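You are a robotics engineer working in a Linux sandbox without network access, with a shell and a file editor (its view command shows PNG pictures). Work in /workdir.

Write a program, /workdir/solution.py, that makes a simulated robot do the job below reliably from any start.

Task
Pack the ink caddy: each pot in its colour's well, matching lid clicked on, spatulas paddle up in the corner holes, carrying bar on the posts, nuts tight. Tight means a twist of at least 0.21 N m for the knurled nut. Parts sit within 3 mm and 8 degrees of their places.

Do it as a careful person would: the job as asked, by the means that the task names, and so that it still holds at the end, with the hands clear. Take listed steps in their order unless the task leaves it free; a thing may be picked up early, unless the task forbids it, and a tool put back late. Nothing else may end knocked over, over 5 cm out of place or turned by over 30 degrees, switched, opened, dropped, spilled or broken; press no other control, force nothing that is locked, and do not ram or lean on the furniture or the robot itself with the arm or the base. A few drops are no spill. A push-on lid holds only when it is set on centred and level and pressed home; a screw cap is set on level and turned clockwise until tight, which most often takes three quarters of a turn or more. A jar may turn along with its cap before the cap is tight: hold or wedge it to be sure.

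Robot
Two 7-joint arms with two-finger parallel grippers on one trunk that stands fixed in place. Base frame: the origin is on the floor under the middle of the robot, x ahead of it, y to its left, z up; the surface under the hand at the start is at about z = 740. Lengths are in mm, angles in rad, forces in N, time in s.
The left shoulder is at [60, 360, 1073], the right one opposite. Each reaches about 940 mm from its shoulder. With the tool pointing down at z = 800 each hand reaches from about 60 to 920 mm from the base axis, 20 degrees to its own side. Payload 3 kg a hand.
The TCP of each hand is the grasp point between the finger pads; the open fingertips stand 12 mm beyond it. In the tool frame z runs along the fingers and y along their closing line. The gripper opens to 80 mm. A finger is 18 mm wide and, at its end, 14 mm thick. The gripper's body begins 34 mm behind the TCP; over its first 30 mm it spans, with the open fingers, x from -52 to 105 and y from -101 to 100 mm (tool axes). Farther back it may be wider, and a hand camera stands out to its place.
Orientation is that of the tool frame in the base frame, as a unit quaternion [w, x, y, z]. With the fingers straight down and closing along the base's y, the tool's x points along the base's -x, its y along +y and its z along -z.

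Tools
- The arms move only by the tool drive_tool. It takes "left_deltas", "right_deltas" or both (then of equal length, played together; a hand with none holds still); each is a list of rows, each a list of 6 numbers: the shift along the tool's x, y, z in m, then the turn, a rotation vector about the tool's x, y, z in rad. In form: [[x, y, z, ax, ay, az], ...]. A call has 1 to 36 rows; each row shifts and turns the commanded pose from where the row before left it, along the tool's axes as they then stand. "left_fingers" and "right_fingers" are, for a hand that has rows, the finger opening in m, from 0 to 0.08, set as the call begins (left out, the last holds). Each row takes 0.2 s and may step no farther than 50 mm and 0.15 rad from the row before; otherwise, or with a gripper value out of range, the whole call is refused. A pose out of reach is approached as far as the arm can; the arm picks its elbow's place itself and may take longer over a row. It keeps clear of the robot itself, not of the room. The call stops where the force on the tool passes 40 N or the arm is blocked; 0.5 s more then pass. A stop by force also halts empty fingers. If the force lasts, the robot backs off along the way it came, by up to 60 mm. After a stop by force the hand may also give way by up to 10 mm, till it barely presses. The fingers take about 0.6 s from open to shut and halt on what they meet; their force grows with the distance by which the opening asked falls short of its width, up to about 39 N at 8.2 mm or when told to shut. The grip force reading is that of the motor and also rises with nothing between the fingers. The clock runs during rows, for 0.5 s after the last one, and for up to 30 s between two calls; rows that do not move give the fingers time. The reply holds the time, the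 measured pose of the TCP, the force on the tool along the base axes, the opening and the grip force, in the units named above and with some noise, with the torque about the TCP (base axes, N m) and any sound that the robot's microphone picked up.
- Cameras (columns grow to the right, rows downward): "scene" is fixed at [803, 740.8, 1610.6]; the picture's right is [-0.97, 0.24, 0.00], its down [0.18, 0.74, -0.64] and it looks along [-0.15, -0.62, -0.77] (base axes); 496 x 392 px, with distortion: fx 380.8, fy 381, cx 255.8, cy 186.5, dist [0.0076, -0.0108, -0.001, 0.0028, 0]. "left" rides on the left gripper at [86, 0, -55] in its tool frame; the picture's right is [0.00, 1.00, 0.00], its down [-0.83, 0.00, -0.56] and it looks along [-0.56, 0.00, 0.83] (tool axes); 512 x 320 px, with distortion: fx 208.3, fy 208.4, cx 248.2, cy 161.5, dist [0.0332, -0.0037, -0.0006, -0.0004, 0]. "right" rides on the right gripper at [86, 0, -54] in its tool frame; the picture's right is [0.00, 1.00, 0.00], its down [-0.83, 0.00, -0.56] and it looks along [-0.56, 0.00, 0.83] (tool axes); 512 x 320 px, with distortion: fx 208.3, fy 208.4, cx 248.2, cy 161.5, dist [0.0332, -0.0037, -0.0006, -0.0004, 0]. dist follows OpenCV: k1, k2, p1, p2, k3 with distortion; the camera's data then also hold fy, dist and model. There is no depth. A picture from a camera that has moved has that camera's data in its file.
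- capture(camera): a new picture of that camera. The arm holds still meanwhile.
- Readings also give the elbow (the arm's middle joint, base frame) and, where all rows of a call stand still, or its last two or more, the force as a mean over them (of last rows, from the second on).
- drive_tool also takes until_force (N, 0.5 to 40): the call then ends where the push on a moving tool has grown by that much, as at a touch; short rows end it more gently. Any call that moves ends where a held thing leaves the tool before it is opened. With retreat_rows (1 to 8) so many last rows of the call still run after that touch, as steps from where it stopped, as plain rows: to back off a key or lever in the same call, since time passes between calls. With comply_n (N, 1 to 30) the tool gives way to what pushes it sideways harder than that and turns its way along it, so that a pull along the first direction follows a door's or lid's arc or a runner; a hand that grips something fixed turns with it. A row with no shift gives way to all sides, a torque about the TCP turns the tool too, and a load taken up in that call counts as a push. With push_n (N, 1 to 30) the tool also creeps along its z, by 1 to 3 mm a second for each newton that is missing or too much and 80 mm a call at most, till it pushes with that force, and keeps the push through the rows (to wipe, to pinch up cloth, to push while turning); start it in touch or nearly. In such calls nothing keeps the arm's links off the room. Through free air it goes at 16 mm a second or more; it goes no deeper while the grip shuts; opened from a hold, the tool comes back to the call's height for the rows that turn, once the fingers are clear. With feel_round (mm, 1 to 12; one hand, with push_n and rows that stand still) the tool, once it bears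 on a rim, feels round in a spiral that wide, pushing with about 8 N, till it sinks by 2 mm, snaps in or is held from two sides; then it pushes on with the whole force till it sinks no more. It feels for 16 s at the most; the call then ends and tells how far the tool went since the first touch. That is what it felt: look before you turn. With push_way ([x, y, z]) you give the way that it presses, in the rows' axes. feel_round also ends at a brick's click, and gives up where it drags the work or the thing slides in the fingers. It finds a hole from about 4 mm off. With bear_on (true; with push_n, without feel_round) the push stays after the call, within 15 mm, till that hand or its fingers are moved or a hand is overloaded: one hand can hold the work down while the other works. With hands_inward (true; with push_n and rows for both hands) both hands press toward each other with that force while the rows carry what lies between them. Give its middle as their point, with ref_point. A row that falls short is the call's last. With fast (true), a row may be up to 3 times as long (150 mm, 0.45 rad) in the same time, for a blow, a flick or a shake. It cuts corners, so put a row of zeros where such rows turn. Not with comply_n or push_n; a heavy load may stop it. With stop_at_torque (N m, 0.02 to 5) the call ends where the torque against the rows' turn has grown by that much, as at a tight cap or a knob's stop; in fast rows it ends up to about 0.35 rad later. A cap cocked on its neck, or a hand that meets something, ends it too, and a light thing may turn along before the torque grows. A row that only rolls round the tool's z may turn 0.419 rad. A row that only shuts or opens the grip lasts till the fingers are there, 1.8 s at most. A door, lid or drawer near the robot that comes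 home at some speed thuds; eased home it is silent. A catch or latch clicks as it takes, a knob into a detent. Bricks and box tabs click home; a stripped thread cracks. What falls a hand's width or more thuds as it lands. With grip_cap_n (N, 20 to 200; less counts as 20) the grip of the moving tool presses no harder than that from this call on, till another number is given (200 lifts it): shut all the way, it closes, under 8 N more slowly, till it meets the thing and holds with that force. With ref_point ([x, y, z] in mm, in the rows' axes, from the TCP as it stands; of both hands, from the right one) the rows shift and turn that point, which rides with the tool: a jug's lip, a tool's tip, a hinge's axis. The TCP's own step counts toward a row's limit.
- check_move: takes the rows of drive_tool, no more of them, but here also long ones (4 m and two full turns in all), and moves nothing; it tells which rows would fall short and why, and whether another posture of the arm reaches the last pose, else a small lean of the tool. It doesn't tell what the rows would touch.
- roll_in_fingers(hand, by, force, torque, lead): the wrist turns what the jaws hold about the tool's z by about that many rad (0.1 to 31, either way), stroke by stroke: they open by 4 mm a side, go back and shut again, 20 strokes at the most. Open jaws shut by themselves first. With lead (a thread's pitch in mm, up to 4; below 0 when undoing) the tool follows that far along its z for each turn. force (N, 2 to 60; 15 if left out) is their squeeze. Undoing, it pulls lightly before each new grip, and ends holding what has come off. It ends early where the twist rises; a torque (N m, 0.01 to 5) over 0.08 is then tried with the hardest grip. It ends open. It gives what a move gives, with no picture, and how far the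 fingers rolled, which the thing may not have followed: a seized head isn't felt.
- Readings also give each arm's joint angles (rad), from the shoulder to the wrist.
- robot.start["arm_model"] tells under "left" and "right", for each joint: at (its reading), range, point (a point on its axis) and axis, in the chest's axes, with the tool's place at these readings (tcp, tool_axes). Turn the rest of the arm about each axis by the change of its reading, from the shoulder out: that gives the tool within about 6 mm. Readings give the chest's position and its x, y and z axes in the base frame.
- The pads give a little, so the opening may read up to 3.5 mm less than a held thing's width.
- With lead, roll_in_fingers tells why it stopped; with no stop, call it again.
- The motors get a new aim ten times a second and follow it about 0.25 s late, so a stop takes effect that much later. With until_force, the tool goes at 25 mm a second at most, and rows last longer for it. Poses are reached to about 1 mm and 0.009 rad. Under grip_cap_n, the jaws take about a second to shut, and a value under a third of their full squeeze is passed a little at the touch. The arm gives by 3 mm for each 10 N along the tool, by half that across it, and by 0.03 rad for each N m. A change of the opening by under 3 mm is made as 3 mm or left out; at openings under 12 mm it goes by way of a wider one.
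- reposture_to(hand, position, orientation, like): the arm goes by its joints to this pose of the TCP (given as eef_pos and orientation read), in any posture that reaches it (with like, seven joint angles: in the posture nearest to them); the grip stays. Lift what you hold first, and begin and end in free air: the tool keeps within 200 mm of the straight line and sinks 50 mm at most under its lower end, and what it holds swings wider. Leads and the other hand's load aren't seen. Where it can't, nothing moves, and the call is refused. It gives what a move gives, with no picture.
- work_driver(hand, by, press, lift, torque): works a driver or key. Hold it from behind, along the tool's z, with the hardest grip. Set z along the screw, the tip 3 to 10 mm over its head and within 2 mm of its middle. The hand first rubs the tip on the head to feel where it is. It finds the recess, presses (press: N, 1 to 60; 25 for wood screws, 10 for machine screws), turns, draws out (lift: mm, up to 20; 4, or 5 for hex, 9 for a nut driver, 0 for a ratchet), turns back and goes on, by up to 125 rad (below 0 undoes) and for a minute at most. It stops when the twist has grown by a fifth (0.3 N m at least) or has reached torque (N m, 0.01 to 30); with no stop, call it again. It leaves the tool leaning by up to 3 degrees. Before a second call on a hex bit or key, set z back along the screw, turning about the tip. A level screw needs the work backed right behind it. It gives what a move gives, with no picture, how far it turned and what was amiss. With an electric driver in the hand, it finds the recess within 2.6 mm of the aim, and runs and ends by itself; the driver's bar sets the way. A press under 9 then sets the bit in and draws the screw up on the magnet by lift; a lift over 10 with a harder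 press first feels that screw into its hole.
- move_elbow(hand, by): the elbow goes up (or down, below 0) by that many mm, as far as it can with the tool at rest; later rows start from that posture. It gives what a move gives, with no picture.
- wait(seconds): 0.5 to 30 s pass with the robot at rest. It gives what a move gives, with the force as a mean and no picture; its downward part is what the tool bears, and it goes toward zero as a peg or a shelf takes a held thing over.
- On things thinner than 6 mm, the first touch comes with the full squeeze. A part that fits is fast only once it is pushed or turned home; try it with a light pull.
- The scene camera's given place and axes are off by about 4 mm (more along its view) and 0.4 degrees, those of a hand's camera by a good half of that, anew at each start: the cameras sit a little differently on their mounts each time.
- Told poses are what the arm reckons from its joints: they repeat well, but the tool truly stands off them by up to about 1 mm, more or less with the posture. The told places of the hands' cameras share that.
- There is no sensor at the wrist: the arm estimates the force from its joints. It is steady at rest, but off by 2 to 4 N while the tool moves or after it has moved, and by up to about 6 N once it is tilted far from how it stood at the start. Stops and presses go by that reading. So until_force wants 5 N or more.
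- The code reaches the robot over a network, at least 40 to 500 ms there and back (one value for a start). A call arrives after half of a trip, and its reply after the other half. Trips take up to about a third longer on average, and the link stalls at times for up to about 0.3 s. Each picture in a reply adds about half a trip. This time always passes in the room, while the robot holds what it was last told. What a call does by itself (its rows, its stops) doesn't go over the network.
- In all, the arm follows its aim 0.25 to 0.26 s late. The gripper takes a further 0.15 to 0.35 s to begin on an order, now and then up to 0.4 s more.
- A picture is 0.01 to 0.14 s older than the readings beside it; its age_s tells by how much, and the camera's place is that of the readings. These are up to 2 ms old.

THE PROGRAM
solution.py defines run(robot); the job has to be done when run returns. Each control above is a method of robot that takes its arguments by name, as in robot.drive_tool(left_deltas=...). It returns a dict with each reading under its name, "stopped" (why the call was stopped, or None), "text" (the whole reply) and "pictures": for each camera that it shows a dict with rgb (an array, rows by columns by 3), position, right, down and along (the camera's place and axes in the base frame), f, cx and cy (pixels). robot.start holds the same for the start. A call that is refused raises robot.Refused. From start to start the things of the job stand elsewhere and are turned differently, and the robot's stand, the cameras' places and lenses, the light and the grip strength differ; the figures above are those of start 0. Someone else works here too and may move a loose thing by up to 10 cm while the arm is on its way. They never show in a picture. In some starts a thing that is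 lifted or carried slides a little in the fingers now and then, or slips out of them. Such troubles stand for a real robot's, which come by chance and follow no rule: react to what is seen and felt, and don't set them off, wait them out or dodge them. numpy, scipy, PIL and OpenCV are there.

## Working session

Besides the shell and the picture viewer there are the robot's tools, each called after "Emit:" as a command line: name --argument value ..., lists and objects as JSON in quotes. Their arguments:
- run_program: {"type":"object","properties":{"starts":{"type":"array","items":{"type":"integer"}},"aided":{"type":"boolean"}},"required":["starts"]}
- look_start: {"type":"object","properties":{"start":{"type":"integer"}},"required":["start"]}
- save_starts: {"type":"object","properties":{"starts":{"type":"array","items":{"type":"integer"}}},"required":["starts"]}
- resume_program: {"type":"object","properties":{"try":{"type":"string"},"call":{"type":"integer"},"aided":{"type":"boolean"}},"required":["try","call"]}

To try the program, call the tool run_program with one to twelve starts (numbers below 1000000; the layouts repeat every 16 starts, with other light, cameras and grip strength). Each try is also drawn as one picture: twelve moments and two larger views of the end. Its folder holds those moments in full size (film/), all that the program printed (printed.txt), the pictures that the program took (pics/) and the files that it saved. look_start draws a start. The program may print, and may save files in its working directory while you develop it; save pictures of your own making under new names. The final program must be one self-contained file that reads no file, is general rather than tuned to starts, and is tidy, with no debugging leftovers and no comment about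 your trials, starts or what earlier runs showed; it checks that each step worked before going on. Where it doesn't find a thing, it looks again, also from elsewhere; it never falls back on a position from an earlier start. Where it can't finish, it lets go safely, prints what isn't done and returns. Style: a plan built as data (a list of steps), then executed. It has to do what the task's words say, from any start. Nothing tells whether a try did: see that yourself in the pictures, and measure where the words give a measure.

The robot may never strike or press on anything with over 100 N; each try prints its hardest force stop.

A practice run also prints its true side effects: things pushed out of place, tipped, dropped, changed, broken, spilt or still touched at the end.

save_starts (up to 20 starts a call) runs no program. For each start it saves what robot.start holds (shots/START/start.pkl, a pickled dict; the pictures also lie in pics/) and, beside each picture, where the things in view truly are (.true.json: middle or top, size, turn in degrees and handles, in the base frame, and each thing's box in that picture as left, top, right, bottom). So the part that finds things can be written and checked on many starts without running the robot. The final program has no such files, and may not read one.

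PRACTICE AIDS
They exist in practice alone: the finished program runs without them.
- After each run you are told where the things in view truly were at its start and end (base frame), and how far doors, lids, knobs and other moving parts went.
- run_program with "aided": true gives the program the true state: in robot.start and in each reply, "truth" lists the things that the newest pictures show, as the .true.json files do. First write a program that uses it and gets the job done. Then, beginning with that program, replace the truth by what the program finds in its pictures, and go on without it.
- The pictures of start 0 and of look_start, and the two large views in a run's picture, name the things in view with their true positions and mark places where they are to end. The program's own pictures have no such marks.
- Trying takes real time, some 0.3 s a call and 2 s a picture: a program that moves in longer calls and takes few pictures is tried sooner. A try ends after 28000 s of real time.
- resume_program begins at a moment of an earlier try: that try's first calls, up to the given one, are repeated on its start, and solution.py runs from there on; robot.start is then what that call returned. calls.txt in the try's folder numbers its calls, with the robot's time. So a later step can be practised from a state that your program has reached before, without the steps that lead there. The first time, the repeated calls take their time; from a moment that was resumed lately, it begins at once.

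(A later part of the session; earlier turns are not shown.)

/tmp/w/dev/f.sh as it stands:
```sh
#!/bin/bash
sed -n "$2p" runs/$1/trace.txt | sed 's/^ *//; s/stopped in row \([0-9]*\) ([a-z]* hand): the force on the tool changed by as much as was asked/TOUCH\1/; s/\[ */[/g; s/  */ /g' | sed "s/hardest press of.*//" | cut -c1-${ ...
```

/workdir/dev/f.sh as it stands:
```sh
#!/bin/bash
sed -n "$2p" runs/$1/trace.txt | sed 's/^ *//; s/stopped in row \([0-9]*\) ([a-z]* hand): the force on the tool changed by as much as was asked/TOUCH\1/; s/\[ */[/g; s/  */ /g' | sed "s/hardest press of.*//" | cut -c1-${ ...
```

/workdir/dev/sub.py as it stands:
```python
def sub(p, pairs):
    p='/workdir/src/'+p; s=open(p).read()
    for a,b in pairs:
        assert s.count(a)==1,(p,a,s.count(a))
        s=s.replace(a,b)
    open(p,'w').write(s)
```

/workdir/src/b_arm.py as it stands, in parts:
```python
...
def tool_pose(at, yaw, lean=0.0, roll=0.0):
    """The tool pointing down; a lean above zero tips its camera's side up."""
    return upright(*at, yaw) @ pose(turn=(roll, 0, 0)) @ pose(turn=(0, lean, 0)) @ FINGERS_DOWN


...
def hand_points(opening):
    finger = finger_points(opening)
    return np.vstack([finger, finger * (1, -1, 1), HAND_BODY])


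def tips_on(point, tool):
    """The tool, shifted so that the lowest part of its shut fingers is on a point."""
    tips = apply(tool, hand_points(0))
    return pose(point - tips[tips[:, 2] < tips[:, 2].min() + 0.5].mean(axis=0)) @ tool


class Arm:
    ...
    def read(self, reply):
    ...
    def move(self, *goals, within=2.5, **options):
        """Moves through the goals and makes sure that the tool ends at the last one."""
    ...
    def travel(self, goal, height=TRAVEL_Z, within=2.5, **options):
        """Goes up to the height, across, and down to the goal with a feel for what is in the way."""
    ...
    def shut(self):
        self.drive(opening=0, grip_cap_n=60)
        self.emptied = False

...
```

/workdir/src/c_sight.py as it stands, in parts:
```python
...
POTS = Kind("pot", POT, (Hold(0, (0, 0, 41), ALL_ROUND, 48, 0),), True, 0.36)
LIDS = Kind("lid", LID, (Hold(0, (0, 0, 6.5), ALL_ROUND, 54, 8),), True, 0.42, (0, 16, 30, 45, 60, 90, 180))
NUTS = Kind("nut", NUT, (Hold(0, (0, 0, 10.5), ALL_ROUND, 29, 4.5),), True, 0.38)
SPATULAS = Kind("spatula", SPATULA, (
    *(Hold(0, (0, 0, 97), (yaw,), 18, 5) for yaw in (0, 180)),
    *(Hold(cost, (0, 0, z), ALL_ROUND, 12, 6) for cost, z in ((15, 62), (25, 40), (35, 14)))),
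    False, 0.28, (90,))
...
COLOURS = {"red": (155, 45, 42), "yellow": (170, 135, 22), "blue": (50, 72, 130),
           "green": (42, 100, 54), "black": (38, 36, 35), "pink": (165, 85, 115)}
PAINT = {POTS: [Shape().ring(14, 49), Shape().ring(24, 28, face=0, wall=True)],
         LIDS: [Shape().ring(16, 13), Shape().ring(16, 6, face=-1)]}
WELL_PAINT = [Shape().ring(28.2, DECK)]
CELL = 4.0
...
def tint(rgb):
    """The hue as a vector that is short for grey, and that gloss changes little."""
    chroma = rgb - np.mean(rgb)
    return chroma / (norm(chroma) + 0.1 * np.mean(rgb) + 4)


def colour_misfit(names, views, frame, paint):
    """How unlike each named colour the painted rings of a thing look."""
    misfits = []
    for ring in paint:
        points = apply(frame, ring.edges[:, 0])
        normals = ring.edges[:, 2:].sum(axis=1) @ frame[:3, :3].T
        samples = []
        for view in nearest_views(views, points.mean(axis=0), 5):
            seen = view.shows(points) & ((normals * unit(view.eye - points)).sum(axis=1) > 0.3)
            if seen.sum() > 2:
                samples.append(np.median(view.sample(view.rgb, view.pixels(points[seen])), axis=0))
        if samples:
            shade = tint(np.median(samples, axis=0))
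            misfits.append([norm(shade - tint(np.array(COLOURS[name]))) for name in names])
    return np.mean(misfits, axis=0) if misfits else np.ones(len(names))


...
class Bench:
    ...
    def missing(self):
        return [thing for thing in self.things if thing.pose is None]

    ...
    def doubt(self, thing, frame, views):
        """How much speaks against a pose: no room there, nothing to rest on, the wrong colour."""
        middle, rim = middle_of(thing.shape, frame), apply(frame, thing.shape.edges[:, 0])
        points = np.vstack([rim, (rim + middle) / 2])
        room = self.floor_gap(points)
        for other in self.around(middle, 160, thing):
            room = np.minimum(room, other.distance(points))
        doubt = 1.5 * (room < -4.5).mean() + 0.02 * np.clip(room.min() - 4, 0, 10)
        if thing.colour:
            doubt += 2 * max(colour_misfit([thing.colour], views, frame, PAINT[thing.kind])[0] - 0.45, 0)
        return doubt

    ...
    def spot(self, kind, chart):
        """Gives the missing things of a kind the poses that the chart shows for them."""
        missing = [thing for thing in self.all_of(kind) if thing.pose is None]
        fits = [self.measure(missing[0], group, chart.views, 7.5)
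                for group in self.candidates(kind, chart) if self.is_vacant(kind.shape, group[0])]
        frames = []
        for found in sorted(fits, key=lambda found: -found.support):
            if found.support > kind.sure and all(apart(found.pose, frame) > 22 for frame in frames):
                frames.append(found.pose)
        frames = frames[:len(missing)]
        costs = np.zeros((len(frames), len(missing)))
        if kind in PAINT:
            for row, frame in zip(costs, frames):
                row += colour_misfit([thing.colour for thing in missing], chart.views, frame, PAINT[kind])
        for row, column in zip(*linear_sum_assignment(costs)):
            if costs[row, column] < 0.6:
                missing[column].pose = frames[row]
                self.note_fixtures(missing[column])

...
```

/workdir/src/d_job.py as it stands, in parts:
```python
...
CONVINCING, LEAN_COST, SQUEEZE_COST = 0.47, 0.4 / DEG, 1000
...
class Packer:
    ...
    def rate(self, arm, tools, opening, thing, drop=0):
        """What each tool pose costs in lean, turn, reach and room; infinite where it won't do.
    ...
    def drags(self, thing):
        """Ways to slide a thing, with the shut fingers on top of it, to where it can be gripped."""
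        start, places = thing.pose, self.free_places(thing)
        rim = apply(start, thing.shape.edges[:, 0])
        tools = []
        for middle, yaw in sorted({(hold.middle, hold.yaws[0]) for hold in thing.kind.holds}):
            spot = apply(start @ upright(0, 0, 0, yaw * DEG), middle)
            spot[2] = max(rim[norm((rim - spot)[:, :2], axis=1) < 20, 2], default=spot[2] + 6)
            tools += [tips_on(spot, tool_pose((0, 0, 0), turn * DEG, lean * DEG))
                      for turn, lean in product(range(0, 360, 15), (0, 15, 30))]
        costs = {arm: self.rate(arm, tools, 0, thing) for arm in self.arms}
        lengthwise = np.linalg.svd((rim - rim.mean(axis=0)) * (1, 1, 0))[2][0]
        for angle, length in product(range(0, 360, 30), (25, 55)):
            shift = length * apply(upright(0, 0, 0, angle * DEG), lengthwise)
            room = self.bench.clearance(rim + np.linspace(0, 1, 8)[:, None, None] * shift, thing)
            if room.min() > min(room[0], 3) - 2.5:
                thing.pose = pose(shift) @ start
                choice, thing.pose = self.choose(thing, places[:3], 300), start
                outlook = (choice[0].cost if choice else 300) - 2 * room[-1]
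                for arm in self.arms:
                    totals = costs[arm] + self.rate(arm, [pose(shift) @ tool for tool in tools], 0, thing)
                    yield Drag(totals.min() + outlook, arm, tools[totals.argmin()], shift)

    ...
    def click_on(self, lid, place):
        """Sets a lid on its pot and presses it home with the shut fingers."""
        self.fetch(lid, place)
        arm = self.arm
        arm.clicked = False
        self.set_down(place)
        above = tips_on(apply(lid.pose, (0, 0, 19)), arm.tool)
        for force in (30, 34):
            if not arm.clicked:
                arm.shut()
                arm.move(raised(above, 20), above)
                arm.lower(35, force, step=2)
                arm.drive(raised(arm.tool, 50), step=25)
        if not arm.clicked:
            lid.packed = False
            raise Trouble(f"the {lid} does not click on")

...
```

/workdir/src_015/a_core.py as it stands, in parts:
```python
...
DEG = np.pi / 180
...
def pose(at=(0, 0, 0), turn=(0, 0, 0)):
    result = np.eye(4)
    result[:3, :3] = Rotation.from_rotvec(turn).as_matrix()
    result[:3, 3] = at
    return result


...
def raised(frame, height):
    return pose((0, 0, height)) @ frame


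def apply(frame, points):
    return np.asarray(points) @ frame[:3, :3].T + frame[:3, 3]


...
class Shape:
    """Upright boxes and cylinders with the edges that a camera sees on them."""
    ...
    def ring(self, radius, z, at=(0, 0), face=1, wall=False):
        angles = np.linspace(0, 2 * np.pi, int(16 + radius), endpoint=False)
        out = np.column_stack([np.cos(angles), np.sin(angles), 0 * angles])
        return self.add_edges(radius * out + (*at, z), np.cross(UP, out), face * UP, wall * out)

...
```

```bash
cd /workdir; python3 - <<'E'
exec(open('/workdir/dev/sub.py').read())
sub('c_sight.py',[
('''PAINT = {POTS: [Shape().ring(14, 49), Shape().ring(24, 28, face=0, wall=True)],
         LIDS: [Shape().ring(16, 13), Shape().ring(16, 6, face=-1)]}
''','''OCHRE = (165, 122, 55)  # wood and brass
PAINT = {POTS: [Shape().ring(14, 49), Shape().ring(24, 28, face=0, wall=True)],
         LIDS: [Shape().ring(16, 13), Shape().ring(16, 6, face=-1)],
         NUTS: [Shape().ring(10, 16), Shape().ring(6.5, 0, face=-1), Shape().ring(14.8, 10, face=0, wall=True)],
         SPATULAS: [Shape().ring(6, z, face=0, wall=True) for z in (20, 38, 56)]}
'''),
('tint(np.array(COLOURS[name]))','tint(np.array(COLOURS.get(name, OCHRE)))'),
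('''        if thing.colour:
            doubt += 2 * max(colour_misfit([thing.colour], views, frame, PAINT[thing.kind])[0] - 0.45, 0)
''','''        if thing.kind in PAINT:
            misfit = colour_misfit([thing.colour], views, frame, PAINT[thing.kind])[0]
            doubt += 2 * max(misfit - (0.45 if thing.colour else 0.22), 0)
'''),
('''        if kind in PAINT:
            for row''','''        if missing[0].colour:
            for row'''),
])
E
grep -n "^==" runs/016_start152/trace.txt | awk -F: '$1>600 && $1<960' | cut -c1-80; dev/f.sh 016_start152 850,905 190 | grep -v "capture\|caddy True"
```

```text
620:== click_on black lid [621.6 -252.3 751.4 y0.0 t0.0]
648:== click_on black lid None
697:== click_on black lid None
785:== click_on black lid None
876:== click_on yellow lid [711.1 -253.5 751.5 y0.0 t0.0]
908:== click_on pink lid [776.4 -164.1 752.0 y0.0 t0.0]
939:== click_on blue lid [531.5 -163.1 751.5 y0.0 t0.0]
#488 t1135 r n11 [611.2 54.6 806.8 y60.2 t35.6] F[0.9, -0.4, 0.0] o52.5 force=7 TOUCH11
inserted d[-0. 0.5 0.5]
#489 t1136 r n1 [611.2 54.7 806.7 y60.2 t35.6] F[1.2, 0.0, -1.0] o63.5 fingers=0.063 
#490 t1138 r n7 [611.1 54.5 871.5 y60.2 t35.6] F[0.2, -0.6, -3.8] o63.5 
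measure black lid [614.4 59.6 800.1 y0.0 t0.0] d[-0.7 0.2 0. ] s0.63 n69
confirmed
#492 t1140 r n1 [611.2 54.4 871.4 y60.2 t35.6] F[0.2, -0.6, -3.7] o0.0 n=60 fingers=0 
#493 t1142 r n6 [673.1 162.3 841.4 y60.2 t35.6] F[2.6, -1.8, -1.1] o0.0 
#494 t1147 r n19 [673.9 164.5 827.1 y60.4 t34.8] F[1.3, 0.2, 2.5] o0.0 force=30 TOUCH19
#495 t1148 r n4 [673.6 162.1 876.1 y60.4 t35.6] F[1.3, 1.1, -1.8] o0.0 
#496 t1149 r n1 [673.6 162.3 876.0 y60.4 t35.6] F[1.4, 1.1, -1.7] o0.0 n=60 fingers=0 
#497 t1150 r n3 [672.4 162.6 841.7 y59.9 t35.6] F[2.9, 0.4, -1.8] o0.0 
#498 t1155 r n19 [673.0 165.2 826.5 y60.1 t34.8] F[-3.4, -0.2, 30.2] o0.0 force=34 
#499 t1156 r n4 [672.7 162.7 856.2 y59.9 t35.6] F[2.1, -0.4, -0.9] o0.0 
!! TROUBLE the black lid does not click on
recover
#500 t1157 r n1 [672.7 162.6 856.2 y60.0 t35.5] F[2.1, -0.5, -1.1] o0.0 
#501 t1158 r n1 [672.7 162.6 856.2 y60.0 t35.5] F[2.0, -0.5, -1.1] o58.6 fingers=0.059 
#502 t1160 r n3 [672.5 162.4 911.9 y59.9 t35.5] F[-0.1, -0.3, -1.8] o58.6 
#503 t1164 r n18 [400.5 -559.4 1049.6 y-29.8 t0.2] F[-0.1, -0.8, -0.4] o58.6 
#504 t1167 l n13 [649.6 57.3 974.5 y-26.9 t6.1] F[-0.8, 0.1, 0.1] o79.8 fingers=0.08 
!! FAILED black lid
== click_on yellow lid [711.1 -253.5 751.5 y0.0 t0.0]
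hunt []
hunted []
#506 t1171 l n13 [402.1 561.5 1049.9 y29.5 t0.2] F[-0.2, -1.4, -0.2] o79.8 
#507 t1173 r n11 [712.5 -252.9 910.2 y9.6 t0.3] F[0.7, -1.2, -0.6] o74.8 fingers=0.075 
#508 t1177 r n9 [711.3 -252.2 831.5 y10.1 t0.3] F[0.2, 0.2, 0.1] o74.8 force=12 
measure yellow lid [711.0 -253.6 751.5 y0.0 t0.0] d[-0.1 -0.1 -0. ] s0.74 n67
pick yellow lid right cost 5.0 (0, 0, 6.5) (10, 0, 0) [711.0 -253.6 766.3 y10.0 t0.0]
#510 t1179 r n1 [711.2 -252.3 816.5 y10.1 t0.3] F[0.2, -0.7, 0.3] o62.6 fingers=0.063 
#511 t1182 r n15 [711.0 -253.1 766.5 y10.1 t0.3] F[0.5, 0.0, 1.0] o62.6 force=7 
#512 t1184 r n1 [711.0 -253.1 766.5 y10.1 t0.3] F[0.5, 0.0, 1.0] o52.5 n=60 fingers=0 
set_down [0.0 0.0 42.5 y0.0 t0.0]
#513 t1185 r n1 [710.7 -252.9 781.3 y10.1 t0.3] F[0.1, -0.3, -0.5] o52.5 
#514 t1188 r n15 [695.8 61.5 839.3 y30.0 t0.2] F[0.4, -0.7, 0.3] o52.5 
#515 t1189 r n1 [695.7 61.4 834.8 y30.0 t0.2] F[0.9, -1.1, 0.2] o52.5 force=12 
grip yellow lid d[0.3 0.2 0. ] r[-0. -0.3 -0. ] foot[0. 0.2 14.7] s 0.71 0.60 0.73 0.41 52
#517 t1190 r n1 [694.1 59.4 834.9 y30.3 t0.3] F[2.1, 0.2, -0.8] o52.5 
#518 t1193 r n11 [694.6 59.4 814.9 y30.3 t0.3] F[0.0, -0.4, 1.0] o52.5 force=7 TOUCH10
inserted d[-0.3 0.3 0.1]
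#519 t1194 r n1 [694.6 59.4 814.8 y30.3 t0.3] F[0.1, 0.2, 0.3] o63.5 fingers=0.063 
#520 t1196 r n7 [694.3 58.9 880.0 y30.3 t0.2] F[1.5, -0.9, -0.5] o63.5 
measure yellow lid [694.6 58.4 800.5 y0.0 t0.0] d[-0.4 0.1 -0. ] s0.71 n67
confirmed
#522 t1198 r n1 [694.2 59.0 879.6 y30.3 t0.3] F[1.5, -0.9, -0.6] o0.0 n=60 fingers=0 
#523 t1199 r n3 [694.3 59.9 831.7 y30.3 t0.1] F[0.0, 0.7, -0.1] o0.0 
```

```bash
cd /workdir; python3 - <<'E'
exec(open('/workdir/dev/sub.py').read())
sub('b_arm.py',[('''def tips_on(point, tool):
    """The tool, shifted so that the lowest part of its shut fingers is on a point."""
    tips = apply(tool, hand_points(0))
    return pose(point - tips[tips[:, 2] < tips[:, 2].min() + 0.5].mean(axis=0)) @ tool
''','''def presses(point):
    """Tool poses in which the shut fingers stand on a point."""
    return [tool_pose(point, yaw * DEG, lean * DEG) @ pose((-9 * (lean > 0) * -1, 0, -12))
            for yaw, lean in product(range(0, 360, 15), (0, 15, 30, 45))]
''')])
sub('d_job.py',[('''            tools += [tips_on(spot, tool_pose((0, 0, 0), turn * DEG, lean * DEG))
                      for turn, lean in product(range(0, 360, 15), (0, 15, 30))]
''','''            tools += presses(spot)
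'''),
('''        above = tips_on(apply(lid.pose, (0, 0, 19)), arm.tool)
        for force in (30, 34):
            if not arm.clicked:
                arm.shut()
                arm.move(raised(above, 20), above)
''','''        tools = presses(apply(lid.pose, (0, 0, 19)))
        costs = self.rate(arm, tools, 0, lid)
        for force in (30, 34):
            if not arm.clicked and costs.min() < SQUEEZE_COST:
                arm.shut()
                arm.travel(tools[costs.argmin()])
'''),
])
E
python3 - <<'E'
exec(open('/workdir/dev/lab.py').read())
for t in presses(np.array([0,0,0.]))[:4]:
    p=apply(t,hand_points(0)); print(p[p[:,2]<p[:,2].min()+.5].mean(axis=0))
E
```

```text
[ 0. -0.  0.]
[ 0. -0.  0.]
[ 0. -0.  0.]
[ 0. -0.  0.]
```

```bash
cd /workdir; sed -i 's/pose((-9 \* (lean > 0) \* -1, 0, -12))/pose((9 * (lean > 0), 0, -12))/' src/b_arm.py; dev/f.sh 016_start143 905,962 150 | grep -v "capture\|caddy True"
```

```text
#530 t1407 r n1 [490.9 -216.2 819.4 y138.0 t54.8] F[0.5, -0.1, -1.1] o26.9 fingers=0.027 
#531 t1411 r n15 [493.2 -214.7 769.1 y137.9 t54.8] F[1.7, 0.3, -1.0] o26.9 force=7 
#532 t1412 r n1 [493.2 -214.7 769.2 y138.0 t54.8] F[1.6, 0.3, -0.9] o16.8 n=60 fingers=0 
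set_down [62.0 -136.0 6.0 y0.0 t0.0]
#533 t1413 r n1 [492.3 -214.5 789.6 y138.0 t54.8] F[2.9, 0.6, -1.7] o16.8 
#534 t1420 r n26 [700.9 -75.3 887.8 y0.0 t36.3] F[0.1, 0.9, -1.5] o16.8 
#535 t1420 r n1 [699.6 -74.4 884.1 y-0.4 t36.0] F[0.7, -0.3, -0.5] o16.8 force=12 
grip spatula d[-3.3 0.1 -3.1] r[-0.1 15.2 0.1] foot[64.5 0.1 66.3] s 0.45 0.63 0.60 0.55 25
#537 t1423 r n3 [702.3 -75.7 881.1 y0.3 t50.9] F[1.0, 0.2, -0.9] o16.8 
grip spatula d[-2. 0. -3.] r[-0. 6. -0.1] foot[69.1 0.1 56.2] s 0.09 0.50 0.54 0.50 8
#539 t1425 r n1 [704.0 -76.7 877.1 y0.0 t57.5] F[1.8, 0.3, -1.3] o16.8 
grip spatula d[0. 0. 0.] r[-0. 0. 0.] foot[69.1 0.1 56.2] s 0.00 0.00 0.00 0.00 0
#541 t1426 r n1 [703.8 -76.1 876.2 y0.0 t57.4] F[1.6, -0.3, -1.2] o16.8 
#542 t1429 r n14 [704.1 -75.9 855.7 y0.0 t57.2] F[1.0, 0.0, 0.0] o16.8 force=7 TOUCH10
grip spatula d[0. 0. 0.] r[-0. 0. 0.] foot[69.1 0.1 56.2] s 0.00 0.00 0.00 0.00 0
#544 t1432 r n3 [703.6 -75.8 876.1 y0.0 t57.4] F[1.0, 0.2, -1.2] o16.8 
grip spatula d[0. 0. 0.] r[-0. 0. 0.] foot[69.1 0.1 56.2] s 0.00 0.00 0.00 0.00 0
#546 t1433 r n1 [703.6 -75.6 876.4 y-0.1 t56.9] F[0.7, -0.1, -1.5] o16.8 
#547 t1436 r n14 [704.4 -76.0 855.1 y-0.3 t56.9] F[2.6, -0.1, -1.0] o16.8 force=7 TOUCH11
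grip spatula d[0. 0. 0.] r[-0. 0. 0.] foot[69.1 0.1 56.2] s 0.00 0.00 0.00 0.00 0
#549 t1438 r n3 [704.1 -75.9 876.4 y-0.3 t56.9] F[0.9, -0.2, -1.6] o16.8 
grip spatula d[0. 0. 0.] r[-0. 0. 0.] foot[69.1 0.1 56.2] s 0.00 0.00 0.00 0.00 0
#551 t1440 r n1 [704.9 -76.4 877.3 y0.0 t57.4] F[1.2, 0.8, -0.6] o16.8 
#552 t1443 r n14 [705.9 -76.1 854.2 y0.0 t56.9] F[0.0, 0.2, -1.9] o16.8 force=7 TOUCH11
grip spatula d[0. 0. 0.] r[-0. 0. 0.] foot[69.1 0.1 56.2] s 0.00 0.00 0.00 0.00 0
#554 t1445 r n3 [704.6 -76.4 877.1 y-0.1 t57.5] F[0.6, 0.3, -1.0] o16.8 
grip spatula d[0. 0. 0.] r[-0. 0. 0.] foot[69.1 0.1 56.2] s 0.00 0.00 0.00 0.00 0
#556 t1447 r n1 [701.8 -75.3 876.8 y0.1 t57.2] F[1.9, 0.3, -1.0] o16.8 
#557 t1450 r n14 [701.9 -75.6 857.0 y0.1 t57.2] F[1.7, 0.5, 0.4] o16.8 force=7 TOUCH10
grip spatula d[0. 0. 0.] r[-0. 0. 0.] foot[69.1 0.1 56.2] s 0.00 0.00 0.00 0.00 0
#559 t1451 r n1 [701.9 -76.1 876.1 y0.0 t57.2] F[1.7, -1.0, -1.5] o16.8 
grip spatula d[0. 0. 0.] r[-0. 0. 0.] foot[69.1 0.1 56.2] s 0.00 0.00 0.00 0.00 0
#561 t1453 r n1 [706.9 -75.9 876.8 y0.1 t57.4] F[0.5, 0.3, -0.7] o16.8 
grip spatula d[0. 0. 0.] r[-0. 0. 0.] foot[69.1 0.1 56.2] s 0.00 0.00 0.00 0.00 0
caddy False [652.2 60.5 752.0 y-0.1 t0.0] s0.64 n34
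!! TROUBLE the caddy is not where it was
recover
#563 t1455 r n1 [707.0 -76.0 876.9 y0.1 t57.4] F[0.6, 0.4, -0.8] o16.8 
set_down [642.6 -339.8 752.0 y0.9 t0.0]
```

```bash
cd /workdir && ls && ls dev && cp -r src src_019 && wc -l src/*.py && cat dev/build.sh && cat dev/t_plan.py
```

```text
dev
pics
runs
shots
solution.py
src
src_010
src_011
src_012
src_014
src_015
start0
view
ba.py
base0.py
build.sh
cam.py
crop.py
drops.py
f.sh
found.pkl
he.pkl
hook.py
joints.py
lab.py
mont.py
mounts.pkl
pics.py
replay.py
sect.py
shots.py
smoke.py
stats.py
sub.py
t_b.py
t_bar.py
t_cad.py
t_cad2.py
t_cal.py
t_case.py
t_cmd.py
t_cmd2.py
t_coarse.py
t_dbg.py
t_det.py
t_det2.py
t_dims.py
t_dims2.py
t_lying.py
t_och.py
t_pin.py
t_plan.py
t_reach.py
t_route.py
t_rum.py
t_rum2.py
t_sp.py
t_sp2.py
t_sp3.py
t_stock.py
tags.py
tr.sh
views.pkl
x_survey.py
  457 src/a_core.py
  222 src/b_arm.py
  431 src/c_sight.py
  657 src/d_job.py
 1767 total
#!/bin/bash
# build.sh [skip tuple | final] [drop chances]
cd /workdir
cat src/[a-z]_*.py > solution.py
if [ "$1" != final ]; then echo "SKIP = ${1:-()}; DROPS = ${2:-None}" >> solution.py; cat dev/hook.py >> solution.py; fi
python3 -c "exec(open('solution.py').read())" && wc -l solution.py
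exec(open('dev/lab.py').read())
np.set_printoptions(precision=0)
def T(t): return f"y{heading(t)/DEG:.0f} l{lean_of(t)/DEG:.0f} z{t[2,3]:.0f}"
def setup(s):
    st=Stub(pickle.load(open(f'shots/{s}/start.pkl','rb'))); p=Packer(st); b=p.bench; c=true_caddy(s); b.caddy.pose=c; b.board.pose=c@pose((-10,0,-12))
    p.wells=dict(zip(['pink','black','green','blue','yellow','red'],WELLS))
    for q in truth(s):
        n=q['name']; k=SPATULAS if 'spat' in n else POTS if 'pot' in n else LIDS if 'lid' in n else BARS
        t=[t for t in b.all_of(k) if t.pose is None and (t.colour or '') in n][0]; t.pose=upright(*q['centre'][:2],760 if k is BARS else 752); b.note_fixtures(t)
    b.all_of(LIDS)[5].pose=c@pose((60,-225,0)); b.all_of(NUTS)[0].pose=c@pose((-193,-40,-12))
    b.all_of(NUTS)[1].pose=settled(NUT,untwisted(pose(turn=(0,-np.pi/2 if s%2 else 23.5*DEG,0))),c[:2,3]+(-192,40),740)
    return p
def simulate(p,step,verbose=False):
    t=step.thing; line=str(t)[:3]+t.kind.name[0]; bad=False
    for n in range(5):
        ch=p.best_way(t,step.place,SQUEEZE_COST)
        if not ch and n<4:
            ds=[d for d in p.drags(t) if d.cost<SQUEEZE_COST]
            if ds: d=min(ds,key=lambda d:d.cost); line+=f" drag{d.arm.side[0]}{d.cost:.0f}{d.tool[:3,3]}{d.shift[:2]}"; t.pose=pose(d.shift)@t.pose; continue
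        ch=ch or p.best_way(t,step.place,np.inf)
        if not ch: return line+' NONE',9
        g,place=ch; p.arm=g.arm; g.arm.tool=g.tool; grip=p.grip_from(g.tool,t,g.way); cost,turn=p.placing(g.arm,t,grip,g.way[0].width,place); goal=p.goal(t,place,turn); tool=goal@inverse(grip); g.arm.tool=tool
        line+=f" {g.arm.side[0]}{g.cost+cost:.0f}"+(f"({g.way[0].middle[0] or g.way[0].middle[2]}{g.way[2:]} {T(g.tool)}>{T(tool)})" if lean_of(g.tool)>.01 or lean_of(tool)>.01 else '')+('' if place is step.place else f" via{goal[:3,3]}t{tilt_of(goal)/DEG:.0f}")
        t.pose=goal if tilt_of(goal)<.1 or tilt_of(goal)>1.13 else upright(*place.frame[:3,3],yaw_of(goal))
        if t.kind.round: t.pose=untwisted(t.pose)
        if place is step.place or not step.place: return line,n
        t.haunts+=[t.pose,t.pose]
    return line+' LOOP',9
if __name__=='__main__' and len(sys.argv)>1 and sys.argv[0].endswith('t_plan.py'):
  for s in map(int,sys.argv[1:]):
    p=setup(s); t0=time.time(); out=[simulate(p,step)[0] for step in p.plan()]
    print(s,round(time.time()-t0),' | '.join(o for o in out if 'via' in o or 'NONE' in o or 'LOOP' in o or o.startswith(('car','spa')) and '(' in o))
```

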